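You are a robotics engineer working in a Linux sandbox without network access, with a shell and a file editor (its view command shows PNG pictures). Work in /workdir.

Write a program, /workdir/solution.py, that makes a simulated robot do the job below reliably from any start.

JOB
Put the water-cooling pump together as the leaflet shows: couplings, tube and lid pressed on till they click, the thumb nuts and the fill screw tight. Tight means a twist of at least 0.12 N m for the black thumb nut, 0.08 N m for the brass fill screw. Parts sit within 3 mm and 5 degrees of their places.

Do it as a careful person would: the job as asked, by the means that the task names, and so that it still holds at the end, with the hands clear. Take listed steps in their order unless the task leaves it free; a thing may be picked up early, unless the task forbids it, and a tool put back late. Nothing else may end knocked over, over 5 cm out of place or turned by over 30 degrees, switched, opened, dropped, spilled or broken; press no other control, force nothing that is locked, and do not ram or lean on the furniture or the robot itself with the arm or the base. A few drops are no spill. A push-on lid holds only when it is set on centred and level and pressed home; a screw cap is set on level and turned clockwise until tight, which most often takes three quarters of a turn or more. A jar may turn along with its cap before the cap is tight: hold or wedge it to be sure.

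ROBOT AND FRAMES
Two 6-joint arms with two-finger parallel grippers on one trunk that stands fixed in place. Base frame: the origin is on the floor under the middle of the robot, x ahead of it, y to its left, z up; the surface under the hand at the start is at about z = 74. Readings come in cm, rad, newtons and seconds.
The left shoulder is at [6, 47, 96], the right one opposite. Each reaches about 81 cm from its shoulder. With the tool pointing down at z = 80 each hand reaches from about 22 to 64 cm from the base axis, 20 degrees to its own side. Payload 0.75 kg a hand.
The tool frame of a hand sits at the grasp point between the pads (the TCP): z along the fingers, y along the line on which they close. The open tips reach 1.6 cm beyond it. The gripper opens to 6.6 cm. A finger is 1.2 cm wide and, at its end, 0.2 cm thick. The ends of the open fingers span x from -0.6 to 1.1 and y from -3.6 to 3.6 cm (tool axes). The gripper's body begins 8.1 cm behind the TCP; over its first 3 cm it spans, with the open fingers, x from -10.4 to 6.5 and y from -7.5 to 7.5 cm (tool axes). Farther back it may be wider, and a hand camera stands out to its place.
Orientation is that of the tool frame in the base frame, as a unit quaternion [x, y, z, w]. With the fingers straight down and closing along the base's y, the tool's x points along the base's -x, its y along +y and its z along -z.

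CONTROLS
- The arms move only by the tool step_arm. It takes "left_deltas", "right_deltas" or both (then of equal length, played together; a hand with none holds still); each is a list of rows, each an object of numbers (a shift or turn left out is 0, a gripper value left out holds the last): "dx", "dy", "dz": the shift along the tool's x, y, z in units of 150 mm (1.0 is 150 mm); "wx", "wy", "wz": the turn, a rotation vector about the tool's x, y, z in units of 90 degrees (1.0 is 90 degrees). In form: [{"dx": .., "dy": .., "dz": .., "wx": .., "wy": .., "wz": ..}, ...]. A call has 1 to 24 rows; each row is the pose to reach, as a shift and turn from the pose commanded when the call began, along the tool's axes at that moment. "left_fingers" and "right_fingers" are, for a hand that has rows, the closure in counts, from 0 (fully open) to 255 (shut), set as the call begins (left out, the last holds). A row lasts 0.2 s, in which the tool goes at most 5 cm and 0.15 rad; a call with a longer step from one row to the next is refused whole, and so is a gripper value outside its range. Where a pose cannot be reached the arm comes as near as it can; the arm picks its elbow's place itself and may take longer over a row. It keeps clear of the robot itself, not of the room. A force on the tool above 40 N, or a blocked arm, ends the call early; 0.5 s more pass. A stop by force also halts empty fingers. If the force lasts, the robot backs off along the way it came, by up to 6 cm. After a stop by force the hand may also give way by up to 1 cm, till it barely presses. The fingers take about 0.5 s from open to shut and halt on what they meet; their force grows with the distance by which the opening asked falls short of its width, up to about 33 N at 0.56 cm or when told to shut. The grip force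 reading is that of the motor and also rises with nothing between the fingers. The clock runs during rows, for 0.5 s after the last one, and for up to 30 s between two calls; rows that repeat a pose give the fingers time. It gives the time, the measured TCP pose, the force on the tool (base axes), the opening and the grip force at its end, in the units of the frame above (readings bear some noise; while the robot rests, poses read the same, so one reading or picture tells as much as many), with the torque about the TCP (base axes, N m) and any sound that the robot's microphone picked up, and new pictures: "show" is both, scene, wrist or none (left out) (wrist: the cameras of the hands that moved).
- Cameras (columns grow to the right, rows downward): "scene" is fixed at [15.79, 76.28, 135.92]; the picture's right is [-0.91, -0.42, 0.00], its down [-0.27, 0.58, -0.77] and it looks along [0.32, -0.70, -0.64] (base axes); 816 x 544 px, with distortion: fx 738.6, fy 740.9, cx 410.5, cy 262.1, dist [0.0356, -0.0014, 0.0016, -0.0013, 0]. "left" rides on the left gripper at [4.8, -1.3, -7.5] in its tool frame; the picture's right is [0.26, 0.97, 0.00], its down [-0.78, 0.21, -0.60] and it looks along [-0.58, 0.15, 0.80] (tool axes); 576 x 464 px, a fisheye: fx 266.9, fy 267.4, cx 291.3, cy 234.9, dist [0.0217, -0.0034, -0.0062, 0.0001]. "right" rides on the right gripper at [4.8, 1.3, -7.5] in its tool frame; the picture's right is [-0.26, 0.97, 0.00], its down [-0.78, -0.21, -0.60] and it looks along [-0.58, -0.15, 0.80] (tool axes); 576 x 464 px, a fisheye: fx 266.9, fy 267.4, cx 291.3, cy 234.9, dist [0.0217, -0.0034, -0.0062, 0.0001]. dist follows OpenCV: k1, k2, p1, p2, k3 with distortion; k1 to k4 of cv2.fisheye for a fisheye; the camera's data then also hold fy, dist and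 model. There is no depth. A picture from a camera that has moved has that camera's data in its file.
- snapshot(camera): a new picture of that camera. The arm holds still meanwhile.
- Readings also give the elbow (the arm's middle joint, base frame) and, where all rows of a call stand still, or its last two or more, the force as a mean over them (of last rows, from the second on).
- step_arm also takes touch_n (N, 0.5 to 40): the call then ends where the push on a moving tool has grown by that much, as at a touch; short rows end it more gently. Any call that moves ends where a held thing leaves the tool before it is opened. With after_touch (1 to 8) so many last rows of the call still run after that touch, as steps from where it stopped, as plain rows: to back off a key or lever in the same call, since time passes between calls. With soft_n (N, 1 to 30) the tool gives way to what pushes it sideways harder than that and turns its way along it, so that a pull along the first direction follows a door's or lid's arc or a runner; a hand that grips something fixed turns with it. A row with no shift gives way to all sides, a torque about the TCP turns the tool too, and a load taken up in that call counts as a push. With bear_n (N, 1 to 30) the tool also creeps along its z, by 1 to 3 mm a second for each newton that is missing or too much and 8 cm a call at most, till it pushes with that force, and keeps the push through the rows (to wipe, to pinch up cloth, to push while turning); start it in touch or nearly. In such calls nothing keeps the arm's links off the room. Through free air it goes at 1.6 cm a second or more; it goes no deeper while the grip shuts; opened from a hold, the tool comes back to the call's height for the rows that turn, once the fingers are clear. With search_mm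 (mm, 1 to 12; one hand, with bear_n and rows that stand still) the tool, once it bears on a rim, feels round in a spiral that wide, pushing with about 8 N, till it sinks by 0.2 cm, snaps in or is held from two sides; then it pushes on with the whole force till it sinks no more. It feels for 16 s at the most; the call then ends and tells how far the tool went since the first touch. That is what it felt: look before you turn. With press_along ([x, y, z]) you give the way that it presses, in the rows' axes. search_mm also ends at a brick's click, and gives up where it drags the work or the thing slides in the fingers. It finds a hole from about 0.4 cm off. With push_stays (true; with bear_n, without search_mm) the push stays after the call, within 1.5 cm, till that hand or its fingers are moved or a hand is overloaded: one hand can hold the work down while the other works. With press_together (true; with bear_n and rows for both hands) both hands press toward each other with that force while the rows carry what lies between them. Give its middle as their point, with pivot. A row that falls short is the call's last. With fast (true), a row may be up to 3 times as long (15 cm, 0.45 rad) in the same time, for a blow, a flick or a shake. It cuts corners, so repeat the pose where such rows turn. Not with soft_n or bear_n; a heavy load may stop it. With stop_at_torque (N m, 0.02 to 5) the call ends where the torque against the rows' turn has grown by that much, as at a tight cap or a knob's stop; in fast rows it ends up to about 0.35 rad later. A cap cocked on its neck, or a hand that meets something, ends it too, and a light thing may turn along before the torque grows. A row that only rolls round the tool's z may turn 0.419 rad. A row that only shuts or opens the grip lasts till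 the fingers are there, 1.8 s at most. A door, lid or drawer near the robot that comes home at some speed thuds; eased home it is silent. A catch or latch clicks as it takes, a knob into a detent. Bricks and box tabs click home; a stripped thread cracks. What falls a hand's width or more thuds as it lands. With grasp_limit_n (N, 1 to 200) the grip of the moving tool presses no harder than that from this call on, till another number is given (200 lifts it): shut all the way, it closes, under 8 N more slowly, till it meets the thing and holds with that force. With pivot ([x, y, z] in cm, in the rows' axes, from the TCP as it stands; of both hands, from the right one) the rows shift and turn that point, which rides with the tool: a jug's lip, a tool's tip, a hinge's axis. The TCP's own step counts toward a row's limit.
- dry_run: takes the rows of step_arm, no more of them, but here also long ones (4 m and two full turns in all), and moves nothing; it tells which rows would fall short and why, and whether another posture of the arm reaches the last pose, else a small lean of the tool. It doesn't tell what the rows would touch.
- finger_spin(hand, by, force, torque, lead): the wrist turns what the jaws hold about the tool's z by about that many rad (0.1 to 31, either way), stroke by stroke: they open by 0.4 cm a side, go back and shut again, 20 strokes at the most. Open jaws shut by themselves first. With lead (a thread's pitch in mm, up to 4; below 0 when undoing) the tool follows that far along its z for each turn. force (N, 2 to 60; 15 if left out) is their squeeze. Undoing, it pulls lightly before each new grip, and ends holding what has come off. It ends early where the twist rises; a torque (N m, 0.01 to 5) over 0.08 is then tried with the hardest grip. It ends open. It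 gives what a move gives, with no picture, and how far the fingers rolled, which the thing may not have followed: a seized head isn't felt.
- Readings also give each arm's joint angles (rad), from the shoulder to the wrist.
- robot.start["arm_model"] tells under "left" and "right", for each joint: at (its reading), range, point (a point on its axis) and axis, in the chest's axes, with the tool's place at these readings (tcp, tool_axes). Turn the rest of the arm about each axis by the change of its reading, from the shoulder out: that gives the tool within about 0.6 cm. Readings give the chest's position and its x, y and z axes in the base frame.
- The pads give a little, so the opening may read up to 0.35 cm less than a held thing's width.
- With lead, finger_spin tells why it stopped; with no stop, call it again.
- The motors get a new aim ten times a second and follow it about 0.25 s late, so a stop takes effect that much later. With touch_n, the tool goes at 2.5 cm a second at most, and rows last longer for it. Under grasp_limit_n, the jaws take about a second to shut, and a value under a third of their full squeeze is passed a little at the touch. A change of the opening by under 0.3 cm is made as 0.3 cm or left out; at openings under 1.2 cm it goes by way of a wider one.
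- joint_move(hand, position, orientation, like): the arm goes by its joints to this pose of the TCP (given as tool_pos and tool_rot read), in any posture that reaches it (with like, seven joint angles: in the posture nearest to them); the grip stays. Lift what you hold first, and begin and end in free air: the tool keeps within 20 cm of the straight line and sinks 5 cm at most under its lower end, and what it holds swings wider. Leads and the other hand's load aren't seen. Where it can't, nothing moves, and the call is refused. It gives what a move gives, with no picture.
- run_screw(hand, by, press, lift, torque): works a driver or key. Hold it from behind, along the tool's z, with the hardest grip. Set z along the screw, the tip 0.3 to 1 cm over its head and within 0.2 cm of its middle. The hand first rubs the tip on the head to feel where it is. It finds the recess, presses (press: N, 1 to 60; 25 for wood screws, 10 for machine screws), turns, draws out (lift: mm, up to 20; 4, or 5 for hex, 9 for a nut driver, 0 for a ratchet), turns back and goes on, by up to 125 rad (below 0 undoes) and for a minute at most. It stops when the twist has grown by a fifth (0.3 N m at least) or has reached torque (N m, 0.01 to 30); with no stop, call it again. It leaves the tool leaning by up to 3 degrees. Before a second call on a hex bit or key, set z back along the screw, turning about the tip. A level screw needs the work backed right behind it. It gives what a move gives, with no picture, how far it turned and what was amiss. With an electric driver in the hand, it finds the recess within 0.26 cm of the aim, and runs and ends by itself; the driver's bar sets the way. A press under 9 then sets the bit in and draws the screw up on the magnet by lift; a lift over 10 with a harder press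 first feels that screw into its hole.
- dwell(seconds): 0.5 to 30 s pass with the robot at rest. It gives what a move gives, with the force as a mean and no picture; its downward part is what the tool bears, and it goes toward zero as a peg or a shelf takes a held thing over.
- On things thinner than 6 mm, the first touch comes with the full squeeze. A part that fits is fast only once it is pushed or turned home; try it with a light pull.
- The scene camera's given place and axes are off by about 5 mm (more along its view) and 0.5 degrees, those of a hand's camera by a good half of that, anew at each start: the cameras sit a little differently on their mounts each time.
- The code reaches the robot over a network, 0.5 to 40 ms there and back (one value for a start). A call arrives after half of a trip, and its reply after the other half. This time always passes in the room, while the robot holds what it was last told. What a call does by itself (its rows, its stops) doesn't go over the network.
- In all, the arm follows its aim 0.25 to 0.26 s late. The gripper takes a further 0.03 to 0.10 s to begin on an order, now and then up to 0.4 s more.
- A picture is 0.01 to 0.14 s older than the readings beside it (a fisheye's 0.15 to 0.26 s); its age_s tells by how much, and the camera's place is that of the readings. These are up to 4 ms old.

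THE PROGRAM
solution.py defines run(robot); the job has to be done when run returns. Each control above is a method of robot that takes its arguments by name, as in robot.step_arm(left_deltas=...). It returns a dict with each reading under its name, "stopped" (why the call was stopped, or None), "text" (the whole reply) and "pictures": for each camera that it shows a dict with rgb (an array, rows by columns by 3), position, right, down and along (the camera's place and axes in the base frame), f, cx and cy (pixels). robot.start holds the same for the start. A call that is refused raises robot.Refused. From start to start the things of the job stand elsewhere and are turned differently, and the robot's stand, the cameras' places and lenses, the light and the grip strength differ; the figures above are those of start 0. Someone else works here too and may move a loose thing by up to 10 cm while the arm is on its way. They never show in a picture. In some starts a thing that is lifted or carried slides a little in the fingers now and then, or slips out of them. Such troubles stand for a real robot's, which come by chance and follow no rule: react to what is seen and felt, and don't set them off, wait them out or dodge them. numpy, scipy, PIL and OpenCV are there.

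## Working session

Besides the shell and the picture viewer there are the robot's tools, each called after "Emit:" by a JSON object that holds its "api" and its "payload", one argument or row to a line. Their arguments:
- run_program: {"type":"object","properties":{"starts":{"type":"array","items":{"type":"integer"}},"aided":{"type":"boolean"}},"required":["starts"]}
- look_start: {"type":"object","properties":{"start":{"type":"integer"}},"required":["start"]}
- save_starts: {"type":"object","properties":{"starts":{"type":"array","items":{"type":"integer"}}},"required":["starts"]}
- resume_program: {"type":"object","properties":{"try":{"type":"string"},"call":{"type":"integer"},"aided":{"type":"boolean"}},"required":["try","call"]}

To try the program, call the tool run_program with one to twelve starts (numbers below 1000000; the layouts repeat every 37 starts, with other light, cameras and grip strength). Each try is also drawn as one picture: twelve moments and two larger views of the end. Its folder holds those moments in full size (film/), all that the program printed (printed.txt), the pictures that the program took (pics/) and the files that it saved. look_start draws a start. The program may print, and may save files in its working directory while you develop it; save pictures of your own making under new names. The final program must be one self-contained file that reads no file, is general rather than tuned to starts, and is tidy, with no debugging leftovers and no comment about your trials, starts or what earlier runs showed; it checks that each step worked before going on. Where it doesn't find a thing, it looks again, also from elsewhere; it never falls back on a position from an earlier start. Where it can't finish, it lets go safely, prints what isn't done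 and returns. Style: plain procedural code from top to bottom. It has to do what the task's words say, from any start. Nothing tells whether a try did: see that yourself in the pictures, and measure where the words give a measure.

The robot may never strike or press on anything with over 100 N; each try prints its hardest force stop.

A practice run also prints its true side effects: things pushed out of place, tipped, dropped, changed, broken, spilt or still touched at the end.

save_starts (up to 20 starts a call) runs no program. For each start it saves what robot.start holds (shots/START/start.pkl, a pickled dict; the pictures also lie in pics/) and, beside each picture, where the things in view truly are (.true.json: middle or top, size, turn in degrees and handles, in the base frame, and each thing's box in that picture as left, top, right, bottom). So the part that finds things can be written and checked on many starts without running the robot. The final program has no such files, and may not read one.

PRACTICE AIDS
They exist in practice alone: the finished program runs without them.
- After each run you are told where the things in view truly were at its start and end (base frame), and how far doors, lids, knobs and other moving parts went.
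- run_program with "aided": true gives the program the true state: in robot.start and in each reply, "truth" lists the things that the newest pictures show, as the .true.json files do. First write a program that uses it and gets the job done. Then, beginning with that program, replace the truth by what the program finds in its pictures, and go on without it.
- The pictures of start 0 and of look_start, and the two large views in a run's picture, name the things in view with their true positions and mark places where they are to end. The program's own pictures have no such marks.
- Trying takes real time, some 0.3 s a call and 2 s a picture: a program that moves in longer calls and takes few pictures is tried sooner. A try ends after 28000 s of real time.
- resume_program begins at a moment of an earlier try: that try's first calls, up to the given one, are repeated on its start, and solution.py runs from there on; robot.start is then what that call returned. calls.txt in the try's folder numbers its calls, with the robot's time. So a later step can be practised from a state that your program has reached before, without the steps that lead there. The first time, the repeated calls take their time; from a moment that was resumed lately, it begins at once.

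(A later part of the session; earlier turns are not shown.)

```bash
cd /workdir; cat src/a_geom.py src/b_models.py
```

```text
import contextlib
import functools
import itertools
import re
import time

import cv2
import numpy as np
from scipy.spatial.transform import Rotation

cv2.setNumThreads(1)

X, Y, Z = np.eye(3)
DEG = np.pi / 180


# ---------------------------------------------------------------- geometry

def norm(v):
    return float(np.linalg.norm(v))


def unit(v):
    return v / (np.linalg.norm(v, axis=-1, keepdims=True) + 1e-12)


def rot(w):
    return cv2.Rodrigues(np.asarray(w, float))[0]


def rotvec(R):
    return Rotation.from_matrix(R).as_rotvec()


def frame(p=(0, 0, 0), R=None):
    T = np.eye(4)
    T[:3, 3] = p
    if R is not None:
        T[:3, :3] = R
    return T


def inv(T):
    return frame(-T[:3, :3].T @ T[:3, 3], T[:3, :3].T)


def at(T, points):
    return np.asarray(points, float) @ T[:3, :3].T + T[:3, 3]


def shifted(T, d):
    return frame(T[:3, 3] + d, T[:3, :3])


def twisted(T, twist, centre):
    """T turned by twist[3:] about centre, then shifted by twist[:3]."""
    R = rot(twist[3:])
    return frame(centre + twist[:3] + R @ (T[:3, 3] - centre), R @ T[:3, :3])


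def gap(A, B):
    """Shift and turn that lead from pose A to pose B."""
    return np.r_[B[:3, 3] - A[:3, 3], rotvec(B[:3, :3] @ A[:3, :3].T)]


def align(a, b):
    """The smallest rotation that turns direction a into b."""
    axis = np.cross(a, b)
    if norm(axis) < 1e-9 and a @ b < 0:
        return rot(unit(np.cross(a, X if abs(a[0]) < 0.9 else Y)) * np.pi)
    return rot(unit(axis) * np.arctan2(norm(axis), a @ b))


def heading(v):
    return float(np.arctan2(v[1], v[0]))


def way(angle):
    return np.array([np.cos(angle), np.sin(angle), 0.0])


def wrap(angle):
    return (angle + np.pi) % (2 * np.pi) - np.pi


def angle_between(a, b):
    return float(np.arctan2(norm(np.cross(a, b)), a @ b))


# ---------------------------------------------------------------- the parts (cm, z up, foot at z = 0)

MAT, BESIDE_MAT = np.array([[100.0, 140, 117], [169, 157, 134]])
# Colour facing up, colour facing sideways, and how much of the brightness is mere reflection.
LOOKS = {
    "black": (52, 53, 55, 22, 29, 25, 0),
    "hole": (32, 33, 33, 28, 31, 30, 0),
    "pit": (88, 89, 87, 88, 89, 87, 0),
    "white": (203, 204, 201, 125, 137, 128, 0),
    "steel": (175, 175, 175, 100, 140, 117, 0.5),
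    "bright": (175, 175, 175, 45, 45, 45, 0),
    "chrome": (160, 161, 160, 105, 130, 115, 1),
    "brass": (175, 140, 58, 80, 86, 31, 0.6),
    "orange": (202, 129, 64, 100, 60, 19, 0),
    "brown": (79, 43, 14, 79, 43, 14, 0),
    "red": (158, 58, 54, 106, 38, 37, 0),
    "blue": (62, 104, 173, 30, 58, 95, 0),
    "mesh": (66, 88, 88, 58, 79, 80, 0),
    "clear": (126, 148, 146, 110, 138, 128, 0.3),
    "pink": (168, 120, 131, 95, 60, 67, 0),
}


def box(length, width, z0, z1, look):
    half = np.array([length / 2, width / 2, 0])
    return {"low": -half + z0 * Z, "high": half + z1 * Z, "look": look}


def drum(diameter, z0, z1, look, xy=(0, 0), bore=0.0):
    return {"r": diameter / 2, "bore": bore / 2, "z": (z0, z1), "xy": np.array(xy, float), "look": look}


def spot(diameter, z, look, xy=(0, 0)):
    return drum(diameter, z, z, look, xy)


STUDS = [(6.1, 1.9), (-6.1, -1.9), (6.1, -1.9), (-6.1, 1.9)]
PORTS = [(3.0, 1.5), (3.0, -1.5)]
WELL = (-1.8, 0.0)
SHAPES = {
    "body": [box(15.92, 8.7, 0.52, 0.53, "steel"), box(14, 5.6, 0.53, 4.05, "black"),
             drum(4.13, 4.05, 4.48, "bright", WELL, 3.53)] + [drum(0.45, 4.05, 6.9, "chrome", xy) for xy in STUDS],
    "top": [box(14, 5.6, 0, 2.19, "white"), drum(3.77, 2.19, 3.2, "white", WELL), spot(1.67, 3.201, "pit", WELL),
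            drum(3.9, 2.39, 2.67, "red", WELL)] + [spot(0.62, 2.191, "hole", xy) for xy in STUDS]
           + [spot(1.08, 2.191, "pit", xy) for xy in PORTS],
    "impeller": [drum(2.79, 0, 1.35, "black"), drum(3.43, 1.35, 2.33, "orange"), spot(1.14, 2.331, "brown")],
    "ring": [drum(4.93, 0, 0.37, "red", bore=4.18)],
    "nut": [drum(1.56, 0, 1.39, "black")],
    "coupling": [drum(0.92, 0, 0.81, "chrome"), drum(1.71, 0.81, 2.07, "chrome"), drum(1.01, 2.07, 3.5, "chrome"),
                 spot(0.73, 3.501, "hole")],
    "strainer": [drum(1.6, 0, 1.26, "blue"), drum(1.55, 1.26, 5.0, "mesh"), drum(1.6, 5.0, 5.52, "blue")],
    "tube": [drum(4.86, 0, 1.23, "black", bore=4.03), drum(4.6, 1.23, 9.02, "clear", bore=4.3)],
    "lid": [drum(3.7, 0, 0.82, "black", bore=1.31), drum(4.9, 0.82, 2.08, "black", bore=1.31)],
    "screw": [drum(1.15, 0, 0.8, "brass"), drum(2.12, 0.8, 2.0, "brass")],
    "seal holder": [box(6.8, 6.8, 0, 0.4, "pink"), box(1.6, 6.8, 0.4, 1.28, "pink"), drum(1.6, 1.28, 1.8, "pink")],
    "fitting holder": [box(19, 4, 0, 0.36, "pink")] + [
        drum(outer, 0.36, 1.31, "pink", (x, 0), inner)
        for x, outer, inner in ((-7.27, 1.92, 1.05), (-2.42, 1.92, 1.09), (2.43, 2.54, 1.72), (7.27, 2.13, 1.29))],
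}

# The finger on the tool's +y side, with y counted from its pad.
FINGER_LINES = [((0.835, 0, 1.6), (-0.13, 0, 1.6), 8, 0.12, 0.85),
                ((-0.13, 0, 1.6), (-2.396, 0.61, -4.8), 16, 0.03, 0.7),
                ((0.835, 0.23, 1.6), (1.828, 2.21, -3.2), 16, 0.03, 0.7)]
FINGER_BODIES = [[(0.835, 0, 1.6), (-0.13, 0, 1.6), (0.835, 0.23, 1.6), (-0.13, 0.23, 1.6), (1.9, 0.5, -3.4),
                  (1.9, 2.25, -3.3), (-2.36, 0.61, -4.8), (-2.36, 2.6, -4.8)],
                 [(x, y, z) for y in (0.6, 2.6) for x, z in ((1.9, -3.4), (2.65, -4.0), (2.85, -4.8), (1, -5))],
                 [(x, y, z) for y in (0.6, 3.0) for x, z in ((2.4, -5.2), (2.4, -7.5), (-2.3, -7.5), (-2.3, -4.8))]]

# Per joint: the sag under gravity, the lag from friction, errors too small to correct (rad), and N cm per rad.
SAG = np.array([0, 7.5, -4.5, 0, 3, 0]) / 1000
FRICTION = np.array([5.5, 12, 8.5, 4, 4, 4.5]) / 1000
SLACK = np.array([0.8, 1.2, 1.8, 2, 2, 4]) / 1000
STIFFNESS = np.array([60, 265, 227, 10, 37, 10]) * 100.0
```

```bash
cd /workdir; cat src/c_vision.py src/d_arm.py
```

```text
# ---------------------------------------------------------------- pictures

OPPONENT = np.array([[0.33, 0.34, 0.33], [1.2, -1.2, 0.0], [-0.6, -0.6, 1.2]], np.float32)


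def hues(rgb):
    """Brightness, and the logarithms of red and of blue against green."""
    level = np.log(rgb.astype(np.float32) + 8)
    return rgb[..., 1], level[..., 0] - level[..., 1], level[..., 2] - level[..., 1]


def balance(rgb):
    """The gains that give the green mat its usual colour, or None where too little of it shows."""
    coarse = rgb[:385:3, ::3]
    light, red, blue = hues(coarse)
    green = (red + blue < -0.33) & (np.abs(red - blue + 0.15) < 0.4) & (light > 70)
    return MAT / np.median(coarse[green], 0) if green.sum() > 600 else None


def prepare(shot, gain):
    """A camera's reply with its pose, its balanced colours and their gradients."""
    pic = {key: shot[key] for key in ("f", "fy", "cx", "cy", "dist")}
    axes = np.array([shot["right"], shot["down"], shot["along"]]).T
    pic["T"] = frame(shot["position"], Rotation.from_matrix(axes).as_matrix())
    raw = cv2.GaussianBlur(shot["rgb"][:390].astype(np.float32), (0, 0), 0.8)
    smooth = raw * gain.astype(np.float32)
    glare = np.clip((raw.min(2, keepdims=True) - 200) / 30, 0, 1) * (raw.max(2, keepdims=True) > 248)
    smooth += glare * (smooth.max(2, keepdims=True) - smooth)
    pic["rgb"] = np.clip(smooth, 0, 255).astype(np.uint8)
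    colour = smooth @ OPPONENT.T
    colour[..., 1:] = cv2.GaussianBlur(colour[..., 1:], (0, 0), 0.7)
    pic["dx"] = cv2.Sobel(colour, cv2.CV_32F, 1, 0, scale=8).astype(np.int16)
    pic["dy"] = cv2.Sobel(colour, cv2.CV_32F, 0, 1, scale=8).astype(np.int16)
    rows, cols = np.indices(raw.shape[:2])
    radius = np.hypot(cols - pic["cx"], rows - pic["cy"])
    lit = radius < np.percentile(radius[cv2.GaussianBlur(raw.max(2), (0, 0), 2) > 9], 99.5) - 6
    lit[:3] = lit[385:] = lit[:, :3] = lit[:, -3:] = False
    pic["free"] = lit.astype(np.uint8)
    return pic


def fisheye(k, angle):
    """How much the lens stretches an angle from its axis."""
    t = angle * angle
    return 1 + t * (k[0] + t * (k[1] + t * (k[2] + t * k[3])))


def project(pic, points):
    v = (np.asarray(points, float) - pic["T"][:3, 3]) @ pic["T"][:3, :3]
    r = np.hypot(v[..., 0], v[..., 1]) + 1e-9
    angle = np.minimum(np.arctan2(r, v[..., 2]), 1.45)
    return v[..., :2] * (angle * fisheye(pic["dist"], angle) / r)[..., None] * [pic["f"], pic["fy"]] + [pic["cx"], pic["cy"]]


def rays(pic, pixels):
    """Unit directions, in the base frame, of these pixels."""
    xy = (np.asarray(pixels, float) - [pic["cx"], pic["cy"]]) / [pic["f"], pic["fy"]]
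    angle = r = np.linalg.norm(xy, axis=-1, keepdims=True) + 1e-9
    for _ in range(5):
        angle = r / fisheye(pic["dist"], angle)
    return np.concatenate([xy / r * np.sin(angle), np.cos(angle)], -1) @ pic["T"][:3, :3].T


def on_level(pic, pixels, z):
    d, eye = rays(pic, pixels), pic["T"][:3, 3]
    return eye + d * ((z - eye[2]) / np.minimum(d[..., 2:], -0.02))


def sample(image, pixels, mode=cv2.INTER_LINEAR):
    grid = np.asarray(pixels, np.float32)
    grid = grid.reshape(-1, grid.shape[-2] if grid.ndim > 2 else 1, 2)
    out = cv2.remap(image, grid, None, mode, borderValue=0)
    return out.reshape(np.shape(pixels)[:-1] + image.shape[2:])


def is_free(pic, pixels):
    return sample(pic["free"], pixels, cv2.INTER_NEAREST) > 0


# ---------------------------------------------------------------- models against pictures

def cast(shape, eye, d):
    """Distance, solid and outward normal where rays from eye first meet a shape (own axes)."""
    depth, which, normal = np.full(len(d), np.inf), np.full(len(d), -1), np.zeros((len(d), 3))
    d = np.where(np.abs(d) < 1e-9, 1e-9, d)
    flat = d[:, 0] ** 2 + d[:, 1] ** 2

    def keep(t, ok, index, normal_of):
        hit = np.flatnonzero(ok & (t < depth) & (t > 0))
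        if len(hit):
            depth[hit], which[hit], normal[hit] = t[hit], index, normal_of(hit)

    for i, s in enumerate(shape):
        if "low" in s:
            a, b = (s["low"] - eye) / d, (s["high"] - eye) / d
            near = np.minimum(a, b)
            t, side = near.max(1), near.argmax(1)
            keep(t, t < np.maximum(a, b).min(1), i, lambda h: -np.eye(3)[side[h]] * np.sign(d[h]))
            continue
        o = eye[:2] - s["xy"]
        z0, z1 = s["z"]
        along = d[:, :2] @ o
        for radius, sign in ((s["r"], -1), (s["bore"], 1)):
            if radius and z1 > z0:
                disc = along ** 2 - flat * (o @ o - radius ** 2)
                t = (-along + sign * np.sqrt(np.maximum(disc, 0))) / flat
                z = eye[2] + t * d[:, 2]
                keep(t, (disc > 0) & (z >= z0) & (z <= z1), i,
                     lambda h: np.c_[-sign * (o + t[h, None] * d[h, :2]) / radius, np.zeros(len(h))])
        if eye[2] > z1 or eye[2] < z0:
            up = eye[2] > z1
            t = ((z1 if up else z0) - eye[2]) / d[:, 2]
            r2 = o @ o + 2 * t * along + t * t * flat
            keep(t, (r2 <= s["r"] ** 2) & (r2 >= s["bore"] ** 2), i, lambda h: Z if up else -Z)
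    return depth, which, normal


def outline(shape, eye, step):
    """Points and tangents along every rim, corner and silhouette line of a shape."""
    points, tangents = [], []

    def line(a, b):
        n = int(np.clip(norm(b - a) / step, 2, 40))
        points.append(a + np.outer((np.arange(n) + 0.5) / n, b - a))
        tangents.append(np.tile(unit(b - a), (n, 1)))

    for s in shape:
        if "low" in s:
            ends = np.array([s["low"], s["high"]])
            for axis in range(3):
                for i, j in ((0, 0), (0, 1), (1, 0), (1, 1)):
                    a = ends[0].copy()
                    a[(axis + 1) % 3], a[(axis + 2) % 3] = ends[i, (axis + 1) % 3], ends[j, (axis + 2) % 3]
                    b = a.copy()
                    b[axis] = ends[1, axis]
                    line(a, b)
            continue
        z0, z1 = s["z"]
        for radius in (s["r"], s["bore"]):
            for z in {z0, z1} if radius else ():
                n = int(np.clip(2 * np.pi * radius / step, 10, 90))
                t = np.arange(n) * 2 * np.pi / n
                c, n_sin = np.cos(t), np.sin(t)
                points.append(np.c_[s["xy"][0] + radius * c, s["xy"][1] + radius * n_sin, np.full(n, z)])
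                tangents.append(np.c_[-n_sin, c, np.zeros(n)])
        o = eye[:2] - s["xy"]
        if norm(o) > s["r"] and z1 - z0 > 0.25:
            for sign in (-1, 1):
                xy = s["xy"] + s["r"] * way(heading(o) + sign * np.arccos(s["r"] / norm(o)))[:2]
                line(np.r_[xy, z0], np.r_[xy, z1])
    return np.vstack(points), np.vstack(tangents)


def paint(eye, d, things):
    """Distance, thing, expected colour and glossiness along rays through (shape, pose) things."""
    depth, owner = np.full(len(d), np.inf), np.full(len(d), -1)
    colour, gloss = np.tile(MAT, (len(d), 1)), np.zeros(len(d))
    if "mat" in STATE and len(d):
        colour[on_mat(eye + d * ((TABLE - eye[2]) / np.minimum(d[:, 2:], -0.02))) <= 0] = BESIDE_MAT
    for k, (shape, T) in enumerate(things):
        t, which, normal = cast(shape, at(inv(T), eye), d @ T[:3, :3])
        hit = np.flatnonzero(t < depth)
        looks = np.array([LOOKS[s["look"]] for s in shape])[which[hit]]
        up = np.clip(normal[hit] @ T[2, :3], 0, 1)[:, None]
        colour[hit] = looks[:, :3] * up + looks[:, 3:6] * (1 - up)
        depth[hit], owner[hit], gloss[hit] = t[hit], k, looks[:, 6]
    return depth, owner, colour, gloss


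def edges(pic, shape, T, others=(), spacing=3.0):
    """The model's edge points that this picture should show, with the colour step across each."""
    if callable(shape):
        return shape(pic, T)
    eye = pic["T"][:3, 3]
    local, tangent = outline(shape, at(inv(T), eye), spacing * norm(T[:3, 3] - eye) / pic["f"])
    points = at(T, local)
    pixels = project(pic, points)
    inside = is_free(pic, pixels)
    total = len(points)
    local, points, pixels, tangent = local[inside], points[inside], pixels[inside], tangent[inside]
    distance = np.linalg.norm(points - eye, axis=1)
    d = unit(points - eye)
    across = unit(np.cross(d, tangent @ T[:3, :3].T)) / pic["f"]
    probes = np.vstack([unit(d + k * across) for k in (0.05, -0.05, 1.2, -1.2)])
    depth, owner, colour, gloss = (v.reshape((4, len(d)) + v.shape[1:])
                                   for v in paint(eye, probes, [(shape, T), *others]))
    seen = ((owner[:2] == 0) & (np.abs(depth[:2] - distance) < 0.03 + 0.012 * distance)).any(0)
    seen &= depth[:2].min(0) > distance - 0.03 - 0.012 * distance
    step = (colour[2] - colour[3]) @ OPPONENT.T
    contrast = np.linalg.norm(step, axis=1)
    seen &= (contrast > 9) & (np.abs(colour[0] - colour[1]).sum(1) > 8)
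    normal = project(pic, eye + d + across) - pixels
    along = project(pic, points + 0.01 * tangent @ T[:3, :3].T) - pixels
    perp = unit(along[:, ::-1] * [1, -1])
    normal = perp * np.sign((perp * normal).sum(1, keepdims=True))
    found = {"local": local, "pixels": pixels, "normal": normal, "step": unit(step),
             "contrast": contrast, "gloss": np.maximum(gloss[2:].max(0), colour[2:].max((0, 2)) < 60)}
    found = {key: v[seen] for key, v in found.items()}
    found["inside"] = inside.sum() / total
    return found


def response(pic, e, pixels):
    """How well the gradient at pixels (edge point by candidate) agrees with each expected step."""
    dx, dy = sample(pic["dx"], pixels) / np.float32(64), sample(pic["dy"], pixels) / np.float32(64)
    nx, ny = e["normal"][:, 0, None, None], e["normal"][:, 1, None, None]
    g, sideways = dx * nx + dy * ny, dx * ny - dy * nx
    step, gloss = e["step"][:, None, :], e["gloss"][:, None]
    match = (g * step).sum(2)
    match += gloss * (np.abs(g[..., 0]) * np.maximum(np.abs(step[..., 0]), 0.5) - g[..., 0] * step[..., 0])
    return match - 0.5 * np.linalg.norm(sideways, axis=2)


def agreement(e, match):
    return np.clip(match / (1.0 + 0.035 * e["contrast"][:, None]), 0, 1)


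def slide(pic, shape, T, reach, others=()):
    """The best score of the model within reach pixels of T, and T swung about the camera to it."""
    e = edges(pic, shape, T, others, spacing=4.0)
    if len(e["local"]) < 10:
        return 0.0, T
    e = {key: v[::1 + len(e["local"]) // 160] for key, v in e.items() if key != "inside"}
    ticks = np.arange(-reach, reach + 0.1, 1.5)
    shifts = np.stack(np.meshgrid(ticks, ticks), -1).reshape(-1, 2)
    score = agreement(e, response(pic, e, e["pixels"][:, None] + shifts)).mean(0)
    best = np.argmax(score - 0.03 * (shifts ** 2).sum(1) / reach ** 2)
    middle = e["pixels"].mean(0)
    swing = align(rays(pic, middle), rays(pic, middle + shifts[best]))
    eye, centre = pic["T"][:3, 3], at(T, e["local"].mean(0))
    return float(score[best]), shifted(T, eye + swing @ (centre - eye) - centre)


def measure(pic, e, T, reach):
    """Offsets along each edge point's normal to the edge that the picture shows, with weights."""
    pixels = project(pic, at(T, e["local"]))
    ticks = np.arange(-reach - 0.5, reach + 0.51, 0.5)
    match = response(pic, e, pixels[:, None] + ticks[:, None] * e["normal"][:, None])
    peak = (match[:, 1:-1] >= match[:, :-2]) & (match[:, 1:-1] > match[:, 2:])
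    enough = 2.0 + 0.08 * e["contrast"][:, None]
    rank = np.where(peak, np.tanh(match[:, 1:-1] / enough), -1) * (1 - 0.35 * (ticks[1:-1] / reach) ** 2)
    k, i = np.arange(len(pixels)), rank.argmax(1) + 1
    a, b, c = match[k, i - 1], match[k, i], match[k, i + 1]
    offset = ticks[i] + 0.25 * np.clip((a - c) / np.minimum(a - 2 * b + c, -1e-6), -1, 1)
    weight = agreement(e, b[:, None])[:, 0] ** 2 * peak[k, i - 1]
    return pixels, offset, weight


def fit(pic, shape, T, prior, others=(), reaches=(6, 3, 2)):
    """Pose of a shape from its edges. prior: pose, centre and covariance of shift and turn.

    Returns the pose, a score from 0 to 1, the number of edge points and the pose's covariance.
    """
    T0, centre0, cov = prior
    middle = at(inv(T0), centre0)
    stiffness = np.linalg.inv(cov)
    H = stiffness
    for reach in reaches:
        e = edges(pic, shape, T, others)
        if len(e["local"]) < 10:
            return T, 0.0, 0, cov
        for _ in range(3):
            pixels, offset, weight = measure(pic, e, T, reach)
            points, centre = at(T, e["local"]), at(T, middle)
            slope = np.stack([((project(pic, points + 0.01 * a) - pixels) * e["normal"]).sum(1) / 0.01
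                              for a in (X, Y, Z)], 1)
            J = np.c_[slope, np.cross(points - centre, slope)]
            back = np.r_[centre0 - centre, rotvec(T0[:3, :3] @ T[:3, :3].T)]
            weight *= min(1.0, 60 / (weight.sum() + 1e-6)) / 0.6 ** 2
            twist = np.zeros(6)
            for scale in (0.7 * reach, 0.4 * reach, 0.3 * reach):
                w = weight / (1 + ((offset - J @ twist) / scale) ** 2) ** 2
                H = (J.T * w) @ J + stiffness
                twist = np.linalg.solve(H, (J.T * w) @ offset + stiffness @ back)
            T = twisted(T, twist, centre)
    _, offset, weight = measure(pic, e, T, 2)
    score = float(np.mean(np.sqrt(weight) * np.clip(1.75 - np.abs(offset), 0, 1)))
    return T, score, len(offset), np.linalg.inv(H)


def finger_edges(width):
    """The outline of both finger tips at this opening, as a model in the tool frame."""
    def model(pic, T):
        local, tangent, inner = [], [], []
        for side in (1, -1):
            mirror, out = np.array([1, side, 1]), np.array([0, width / 2, 0])
            for a, b, count, start, end in FINGER_LINES:
                a, b = (np.array(a) + out) * mirror, (np.array(b) + out) * mirror
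                local += list(a + np.outer(np.linspace(start, end, count), b - a))
                tangent += [unit(b - a)] * count
                inner += [(np.array([0, 0.5, -1]) + out) * mirror] * count
        local, n = np.array(local), len(local)
        pixels = project(pic, at(T, local))
        normal = unit((project(pic, at(T, local + 0.01 * np.array(tangent))) - pixels)[:, ::-1] * [1, -1])
        normal *= np.sign(((pixels - project(pic, at(T, inner))) * normal).sum(1, keepdims=True))
        return {"local": local, "pixels": pixels, "normal": normal, "step": np.tile(X, (n, 1)),
                "contrast": np.full(n, 80.0), "gloss": np.zeros(n), "inside": 1.0}
    return model


def hull_mask(pic, points, grow):
    """The pixels covered by the convex body with these corners."""
    points = np.asarray(points, float)
    k = np.linspace(0, 1, 6)[:, None, None, None]
    dense = (points[:, None] * k + points[None] * (1 - k)).reshape(-1, 3)
    mask = np.zeros(pic["free"].shape, np.uint8)
    hull = cv2.convexHull(np.round(project(pic, dense)).astype(np.int32))
    cv2.fillConvexPoly(mask, hull, 1)
    if grow:
        cv2.polylines(mask, [hull], True, 1, 2 * grow)
    return mask > 0


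def hide_fingers(pic, tool, width):
    for side in (1, -1):
        for piece, grow in zip(FINGER_BODIES, (3, 6, 6)):
            corners = (np.array(piece) + [0, width / 2, 0]) * [1, side, 1]
            pic["free"][hull_mask(pic, at(tool, corners), grow)] = 0


# ---------------------------------------------------------------- arm models

HANDS = ("left", "right")
JOINTS = [0, 1, 3, 4, 5, 6]
OPEN = 6.6
ARM = {}


def other(hand):
    return HANDS[1 - HANDS.index(hand)]


def spin(angle):
    c, s = np.cos(angle), np.sin(angle)
    return np.array([[c, -s, 0], [s, c, 0], [0, 0, 1]])


def nod(angle):
    c, s = np.cos(angle), np.sin(angle)
    return np.array([[c, 0, s], [0, 1, 0], [-s, 0, c]])


def pointing(yaw, pitch=0.0):
    """Fingers down with the camera looking along yaw; pitch lifts the fingertips that way."""
    return spin(yaw) @ nod(np.pi - pitch)


def read_arm_model(start, hand):
    model = start["arm_model"][hand]
    points = np.array(model["point"])[JOINTS] + start["chest position"]
    upper, sign = points[2] - points[1], np.sign(model["axis"][0][2])
    signs = np.array([sign, 1, 1, sign, 1, sign])
    ARM[hand] = {
        "shoulder": points[1], "signs": signs, "range": np.sort(np.array(model["range"])[JOINTS] * signs[:, None]),
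        "links": (norm(upper), norm(points[4] - points[2]),
                  norm(np.array(model["tcp"]) + start["chest position"] - points[4])),
        "crank": angle_between(upper, Z) * np.sign(upper @ way(sign * model["at"][0])) - model["at"][1],
        "zero": np.zeros(6), "held": None, "gain": np.ones(3)}


def forward(hand, q):
    arm = ARM[hand]
    base = spin(q[0])
    forearm = base @ nod(q[1] + q[2])
    R = forearm @ spin(q[3]) @ nod(q[4]) @ spin(q[5])
    upper = base @ nod(q[1] + arm["crank"])[:, 2]
    return frame(arm["shoulder"] + np.array([upper, forearm[:, 2], R[:, 2]]).T @ arm["links"], R)


def backward(hand, T):
    """Joint angles for a tool pose, elbow up and wrist bent down; stretched where it is too far."""
    arm = ARM[hand]
    a, b, c = arm["links"]
    wrist = T[:3, 3] - c * T[:3, 2] - arm["shoulder"]
    span = norm(wrist)
    bend = np.arccos(np.clip((span ** 2 - a * a - b * b) / (2 * a * b), -1, 1))
    upper = np.arccos(wrist[2] / span) - np.arctan2(b * np.sin(bend), a + b * np.cos(bend))
    R = (spin(heading(wrist)) @ nod(upper + bend)).T @ T[:3, :3]
    return np.array([heading(wrist), upper - arm["crank"], bend + arm["crank"], np.arctan2(R[1, 2], R[0, 2]),
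                     np.arccos(np.clip(R[2, 2], -1, 1)), np.arctan2(R[2, 1], -R[2, 0])])


def jacobian(hand, q):
    T = forward(hand, q)
    return np.array([gap(T, forward(hand, q + 1e-4 * e)) / 1e-4 for e in np.eye(6)]).T


def joints_for(hand, T, margin=0.03):
    """The motor angles that truly put the tool at T, or None where that is out of reach."""
    true = backward(hand, T)
    q = true - ARM[hand]["zero"]
    low, high = ARM[hand]["range"].T
    within = (q > low + margin).all() and (q < high - margin).all()
    return q if within and 0.4 < q[2] < 2.7 and true[2] > 0.25 and q[4] > 0.15 and abs(q[3]) < 2 else None


def tool(hand):
    """Where the tool truly is, by the last reading."""
    return forward(hand, ARM[hand]["q"] + ARM[hand]["zero"])


def radial(hand, p):
    return heading(p - ARM[hand]["shoulder"])


def stretch(hand, p):
    return norm((p - ARM[hand]["shoulder"])[:2])


def adjust(sightings, poses, hands):
    """Finds the motors' zero errors, the cameras' mounts and the poses of things on the table.

    A sighting is (hand, motor angles, key of the thing, its pose in the camera's frame, information).
    """
    keys = sorted({s[2] for s in sightings})
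    start = {h: 12 * i for i, h in enumerate(hands)}
    start.update({k: 12 * len(hands) + 3 * i for i, k in enumerate(keys)})
    x = np.zeros(12 * len(hands) + 3 * len(keys))
    spread = np.r_[[0.03, 0.012, 0.012, 0.04, 0.04, 0.04, 0.025, 0.02, 0.035, 0.004, 0.004, 0.004] * len(hands),
                   [5, 5, 0.5] * len(keys)]
    for h in hands:
        x[start[h]:start[h] + 6] = ARM[h]["zero"]

    def mount(h, v):
        return twisted(ARM[h]["seen mount"], v, np.zeros(3))

    def thing(k, v):
        return twisted(poses[k], np.r_[v[:2], 0, 0, 0, v[2]], poses[k][:3, 3])

    def miss(s, v):
        camera = forward(s[0], s[1] + v[:6]) @ mount(s[0], v[6:12])
        return gap(s[3], inv(camera) @ thing(s[2], v[12:]))

    for robust in (30, 10, 4, 3, 3):
        H, g = np.diag(spread ** -2.0), -x / spread ** 2
        for s in sightings:
            index = np.r_[start[s[0]] + np.arange(12), start[s[2]] + np.arange(3)]
            r = miss(s, x[index])
            J = np.array([miss(s, x[index] + 1e-5 * e) - r for e in np.eye(15)]).T / 1e-5
            W = s[4] / (1 + r @ s[4] @ r / robust ** 2)
            H[np.ix_(index, index)] += J.T @ W @ J
            g[index] -= J.T @ W @ r
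        x += np.linalg.solve(H, g)
    for h in hands:
        ARM[h]["zero"] = x[start[h]:start[h] + 6]
        ARM[h]["mount"] = mount(h, x[start[h] + 6:start[h] + 12])
    return {k: thing(k, x[start[k]:start[k] + 3]) for k in keys}


def sighting(pic, key, T, cov):
    """What a fit tells about a thing's pose, in the frame of the camera."""
    turn = np.kron(np.eye(2), pic["T"][:3, :3].T)
    seen = inv(pic["T"]) @ T
    wobble = np.vstack([np.cross(np.eye(3), seen[:3, 3]).T, np.eye(3)]) * 0.002
    cov = turn @ cov @ turn.T + wobble @ wobble.T + np.diag([0.03, 0.03, 0.03, 0.002, 0.002, 0.002]) ** 2
    return pic["hand"], pic["q"], key, seen, np.linalg.inv(cov)
```

```bash
cd /workdir; cat src/e_move.py src/f_see.py
```

```text
# ---------------------------------------------------------------- moving the arms

STATE = {"clicked": False}


class Mishap(Exception):
    """A step did not go as planned."""


def read(reply):
    for hand in HANDS:
        if hand + "_tool_pos" in reply:
            arm = ARM[hand]
            turn = Rotation.from_quat(reply[hand + "_tool_rot"]).as_matrix()
            arm["q"] = backward(hand, frame(reply[hand + "_tool_pos"], turn))
            arm["width"] = reply[hand + "_gripper_width"]
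            arm["force"] = np.array(reply[hand + "_wrist_force"])
            if arm["held"]:
                THINGS[arm["held"]] = tool(hand) @ arm["grip"]


def call(control, **args):
    try:
        reply = getattr(STATE["robot"], control)(**args)
    except STATE["robot"].Refused as refusal:
        raise Mishap("the robot refused a call: %s" % refusal) from None
    read(reply)
    STATE["clicked"] |= bool(re.search(r"heard:.*(snap|click)", reply["text"]))
    return reply


def row(base, T):
    d = inv(base) @ T
    values = np.r_[d[:3, 3] / 15, rotvec(d[:3, :3]) / (90 * DEG)]
    return dict(zip(("dx", "dy", "dz", "wx", "wy", "wz"), map(float, values)))


def play(hand, aims, **options):
    """Sends a list of motor aims as rows. Returns the last reply."""
    arm, last, poses = ARM[hand], forward(hand, ARM[hand]["aim"]), []
    for aim in aims:
        T = forward(hand, aim)
        step = gap(last, T)
        parts = int(max(norm(step[:3]) / 4.5, norm(step[3:]) / 0.14)) + 1
        poses += [twisted(last, step * (k + 1) / parts, last[:3, 3]) for k in range(parts)]
        last = T
    show = options.pop("show", "none")
    for first in range(0, len(poses), 24):
        base, chunk = forward(hand, arm["aim"]), poses[first:first + 24]
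        reply = call("step_arm", **{hand + "_deltas": [row(base, T) for T in chunk]},
                     show=show if first + 24 >= len(poses) else "none", **options)
        arm["aim"] = backward(hand, chunk[-1])
        short = re.search(r"short by ([\d.]+) cm", reply["text"])
        if short and float(short[1]) < 1.5 and not reply["stopped"]:
            arm["aim"] = arm["q"] - SAG
        elif short or reply["stopped"]:
            arm["aim"] = arm["q"].copy()
            raise Mishap(reply["stopped"] or "a pose is out of reach")
    return reply


def between(hand, A, B, share, arc):
    """A pose on the way from A to B: on the straight line, or on the arc that the joints make."""
    T = forward(hand, (1 - share) * backward(hand, A) + share * backward(hand, B))
    return T if arc else frame((1 - share) * A[:3, 3] + share * B[:3, 3], T[:3, :3])


def move(hand, T, pace=3.0, free=True, arc=False, **options):
    """Takes the tool to T, aiming each joint beyond its goal by what friction holds back."""
    arm, start = ARM[hand], tool(hand)
    turn = np.abs(backward(hand, T) - backward(hand, start)).max()
    length = max(norm(gap(start, T)[:3]) / pace, turn / (0.05 * pace), 0.1)
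    times = np.linspace(0, 1, int(np.ceil(length * 1.4 + 0.8)) + 1)[1:]
    settled, side, aims = arm["q"].copy(), np.zeros(6), []
    for s in 0.6 * np.sin(times * np.pi / 2) + 0.4 * times * (2 - times):
        q = backward(hand, between(hand, start, T, s, arc)) - arm["zero"]
        moves = np.abs(q - settled) > SLACK
        side, settled = np.where(moves, np.sign(q - settled), side), np.where(moves, q, settled)
        aims.append(q - SAG + side * FRICTION)
    reply = play(hand, aims + [aims[-1], q - SAG if free else aims[-1]], **options)
    if free:
        arm["aim"] += np.clip(arm["q"] - q, -0.02, 0.02) * np.where(side, 0.5, 0.2)
    return reply


def pressing(hand, T, force):
    """The motor aims with which the tool, stopped at T, pushes straight down with this force."""
    q = backward(hand, T)
    extra = -force * jacobian(hand, q)[2] / STIFFNESS
    return q - ARM[hand]["zero"] - SAG + extra + np.sign(extra) * FRICTION * [0, 1, 1, 0, 0, 0]

# ---------------------------------------------------------------- the things on the table

TABLE = 74.0
THINGS = {}
MOUNTED = {}
TURNED = {}
LAST_SEEN = {}


def kind(name):
    return name.rstrip("0123456789 ")


def raised(shape, offset):
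    return [{**s, "low": s["low"] + offset, "high": s["high"] + offset} if "low" in s else
            {**s, "xy": s["xy"] + offset[:2], "z": (s["z"][0] + offset[2], s["z"][1] + offset[2])} for s in shape]


def shape_of(name):
    """A thing's solids; the body's include every part that is mounted on it."""
    parts = MOUNTED.items() if name == "body" else ()
    return SHAPES[kind(name)] + [s for part, seat in parts for s in raised(SHAPES[kind(part)], seat)]


def bounds(shape):
    """Middle and radius of a ball around a shape."""
    low = np.min([s["low"] if "low" in s else np.r_[s["xy"] - s["r"], s["z"][0]] for s in shape], 0)
    high = np.max([s["high"] if "low" in s else np.r_[s["xy"] + s["r"], s["z"][1]] for s in shape], 0)
    return (low + high) / 2, norm(high - low) / 2


def middle(name, T=None):
    return at(THINGS[name] if T is None else T, bounds(shape_of(name))[0])


def forget(name):
    LAST_SEEN[name] = THINGS.pop(name)
    for arm in ARM.values():
        if arm["held"] == name:
            arm["held"] = None


def around(T, centre, sideways, height, tilt, turn):
    return T, centre, np.diag([sideways, sideways, height, tilt, tilt, turn]) ** 2


def neighbours(pic, name, T):
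    """The other things that overlap this one in the picture."""
    eye, near = pic["T"][:3, 3], []

    def cone(thing, pose):
        ray = middle(thing, pose) - eye
        return ray, np.arcsin(min(1.0, bounds(shape_of(thing))[1] / norm(ray)))

    ray, size = cone(name, T)
    for thing, pose in THINGS.items():
        other_ray, other_size = cone(thing, pose)
        if thing != name and angle_between(ray, other_ray) < size + other_size:
            near.append((shape_of(thing), pose))
    return near


def shoot(hand):
    """A picture from the hand's camera, with the readings that go with it."""
    time.sleep(0.5)  # a picture is older than the readings beside it, so the arm has to be at rest
    shot = call("snapshot", camera=hand)["pictures"][hand]
    return {**shot, "hand": hand, "q": ARM[hand]["q"], "opening": ARM[hand]["width"]}


def develop(shot):
    """The picture balanced, placed by the calibrated arm, and with the fingers blanked."""
    hand, arm, gain = shot["hand"], ARM[shot["hand"]], balance(shot["rgb"])
    if gain is not None:
        arm["gain"] = gain
    T = forward(hand, shot["q"] + arm["zero"])
    pic = {**prepare(shot, arm["gain"]), "hand": hand, "q": shot["q"], "T": T @ arm["mount"]}
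    hide_fingers(pic, T, shot["opening"])
    return pic


def look(hand):
    return develop(shoot(hand))


def in_view(hand, T, points):
    """Which points the hand's camera would see, past the open fingers, with the tool at T."""
    camera = {**ARM[hand]["camera"], "T": T @ ARM[hand]["mount"]}
    return is_free(camera, project(camera, points))


def find_mount(hand, shots):
    """Finds where the camera sits on the hand, from the open fingers in the mean of its pictures."""
    arm, mean = ARM[hand], np.mean([shot["rgb"] for shot in shots], 0)
    arm["gain"] = np.median([gain for shot in shots for gain in [balance(shot["rgb"])] if gain is not None], 0)
    pic, bare = (prepare({**shots[0], "rgb": rgb}, arm["gain"]) for rgb in (mean, np.maximum(mean, 70 / arm["gain"])))
    given, model = forward(hand, shots[0]["q"]), finger_edges(OPEN)
    prior = around(given, pic["T"][:3, 3], 0.25, 0.25, 0.005, 0.005)
    starts = [slide(bare, model, shifted(given, depth * pic["T"][:3, 2]), 24)[1] for depth in (-0.6, 0, 0.6)]
    T = max((fit(bare, model, start, prior, reaches=(12, 6, 3)) for start in starts), key=lambda found: found[1])[0]
    T, score, _, _ = fit(pic, model, T, prior, reaches=(2, 2))
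    note("mount", hand, score, gap(inv(given) @ pic["T"], inv(T) @ pic["T"]) * [1, 1, 1, 57, 57, 57])
    arm["mount"] = arm["seen mount"] = inv(T) @ pic["T"]
    hide_fingers(pic, T, OPEN)
    arm["camera"] = {key: pic[key] for key in ("f", "fy", "cx", "cy", "dist")}
    coarse = np.indices(pic["free"].shape)[::-1, ::2, ::2].transpose(1, 2, 0) + 0.5
    arm["camera"].update(free=cv2.erode(pic["free"], np.ones((21, 21), np.uint8)), rays=rays({**pic, "T": frame()}, coarse))


def refit(pic, name, T, spread, reach=0):
    """Pose, score, edge count and covariance of a thing that is about at T."""
    shape, near = shape_of(name), neighbours(pic, name, T)
    prior = around(T, middle(name, T), *spread)
    if reach:
        T = slide(pic, shape, T, reach, near)[1]
    return fit(pic, shape, T, prior, near)


def relocate(pic, name, P, spread, reach):
    """As refit, for a resting thing that may also have been turned a little."""
    best = refit(pic, name, P, spread, reach)
    for turn in (0.08, -0.08, 0.17, -0.17) if kind(name) in OBLONG or not stance(P) else ():
        if best[1] < CONVINCING[kind(name)]:
            T = refit(pic, name, twisted(P, np.r_[0, 0, 0, turn * Z], middle(name, P)), spread, reach)[0]
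            best = max(best, refit(pic, name, twisted(P, gap(P, T) * [1, 1, 0, 0, 0, 1], P[:3, 3]), spread, 6),
                       key=lambda found: found[1])
    return best
```

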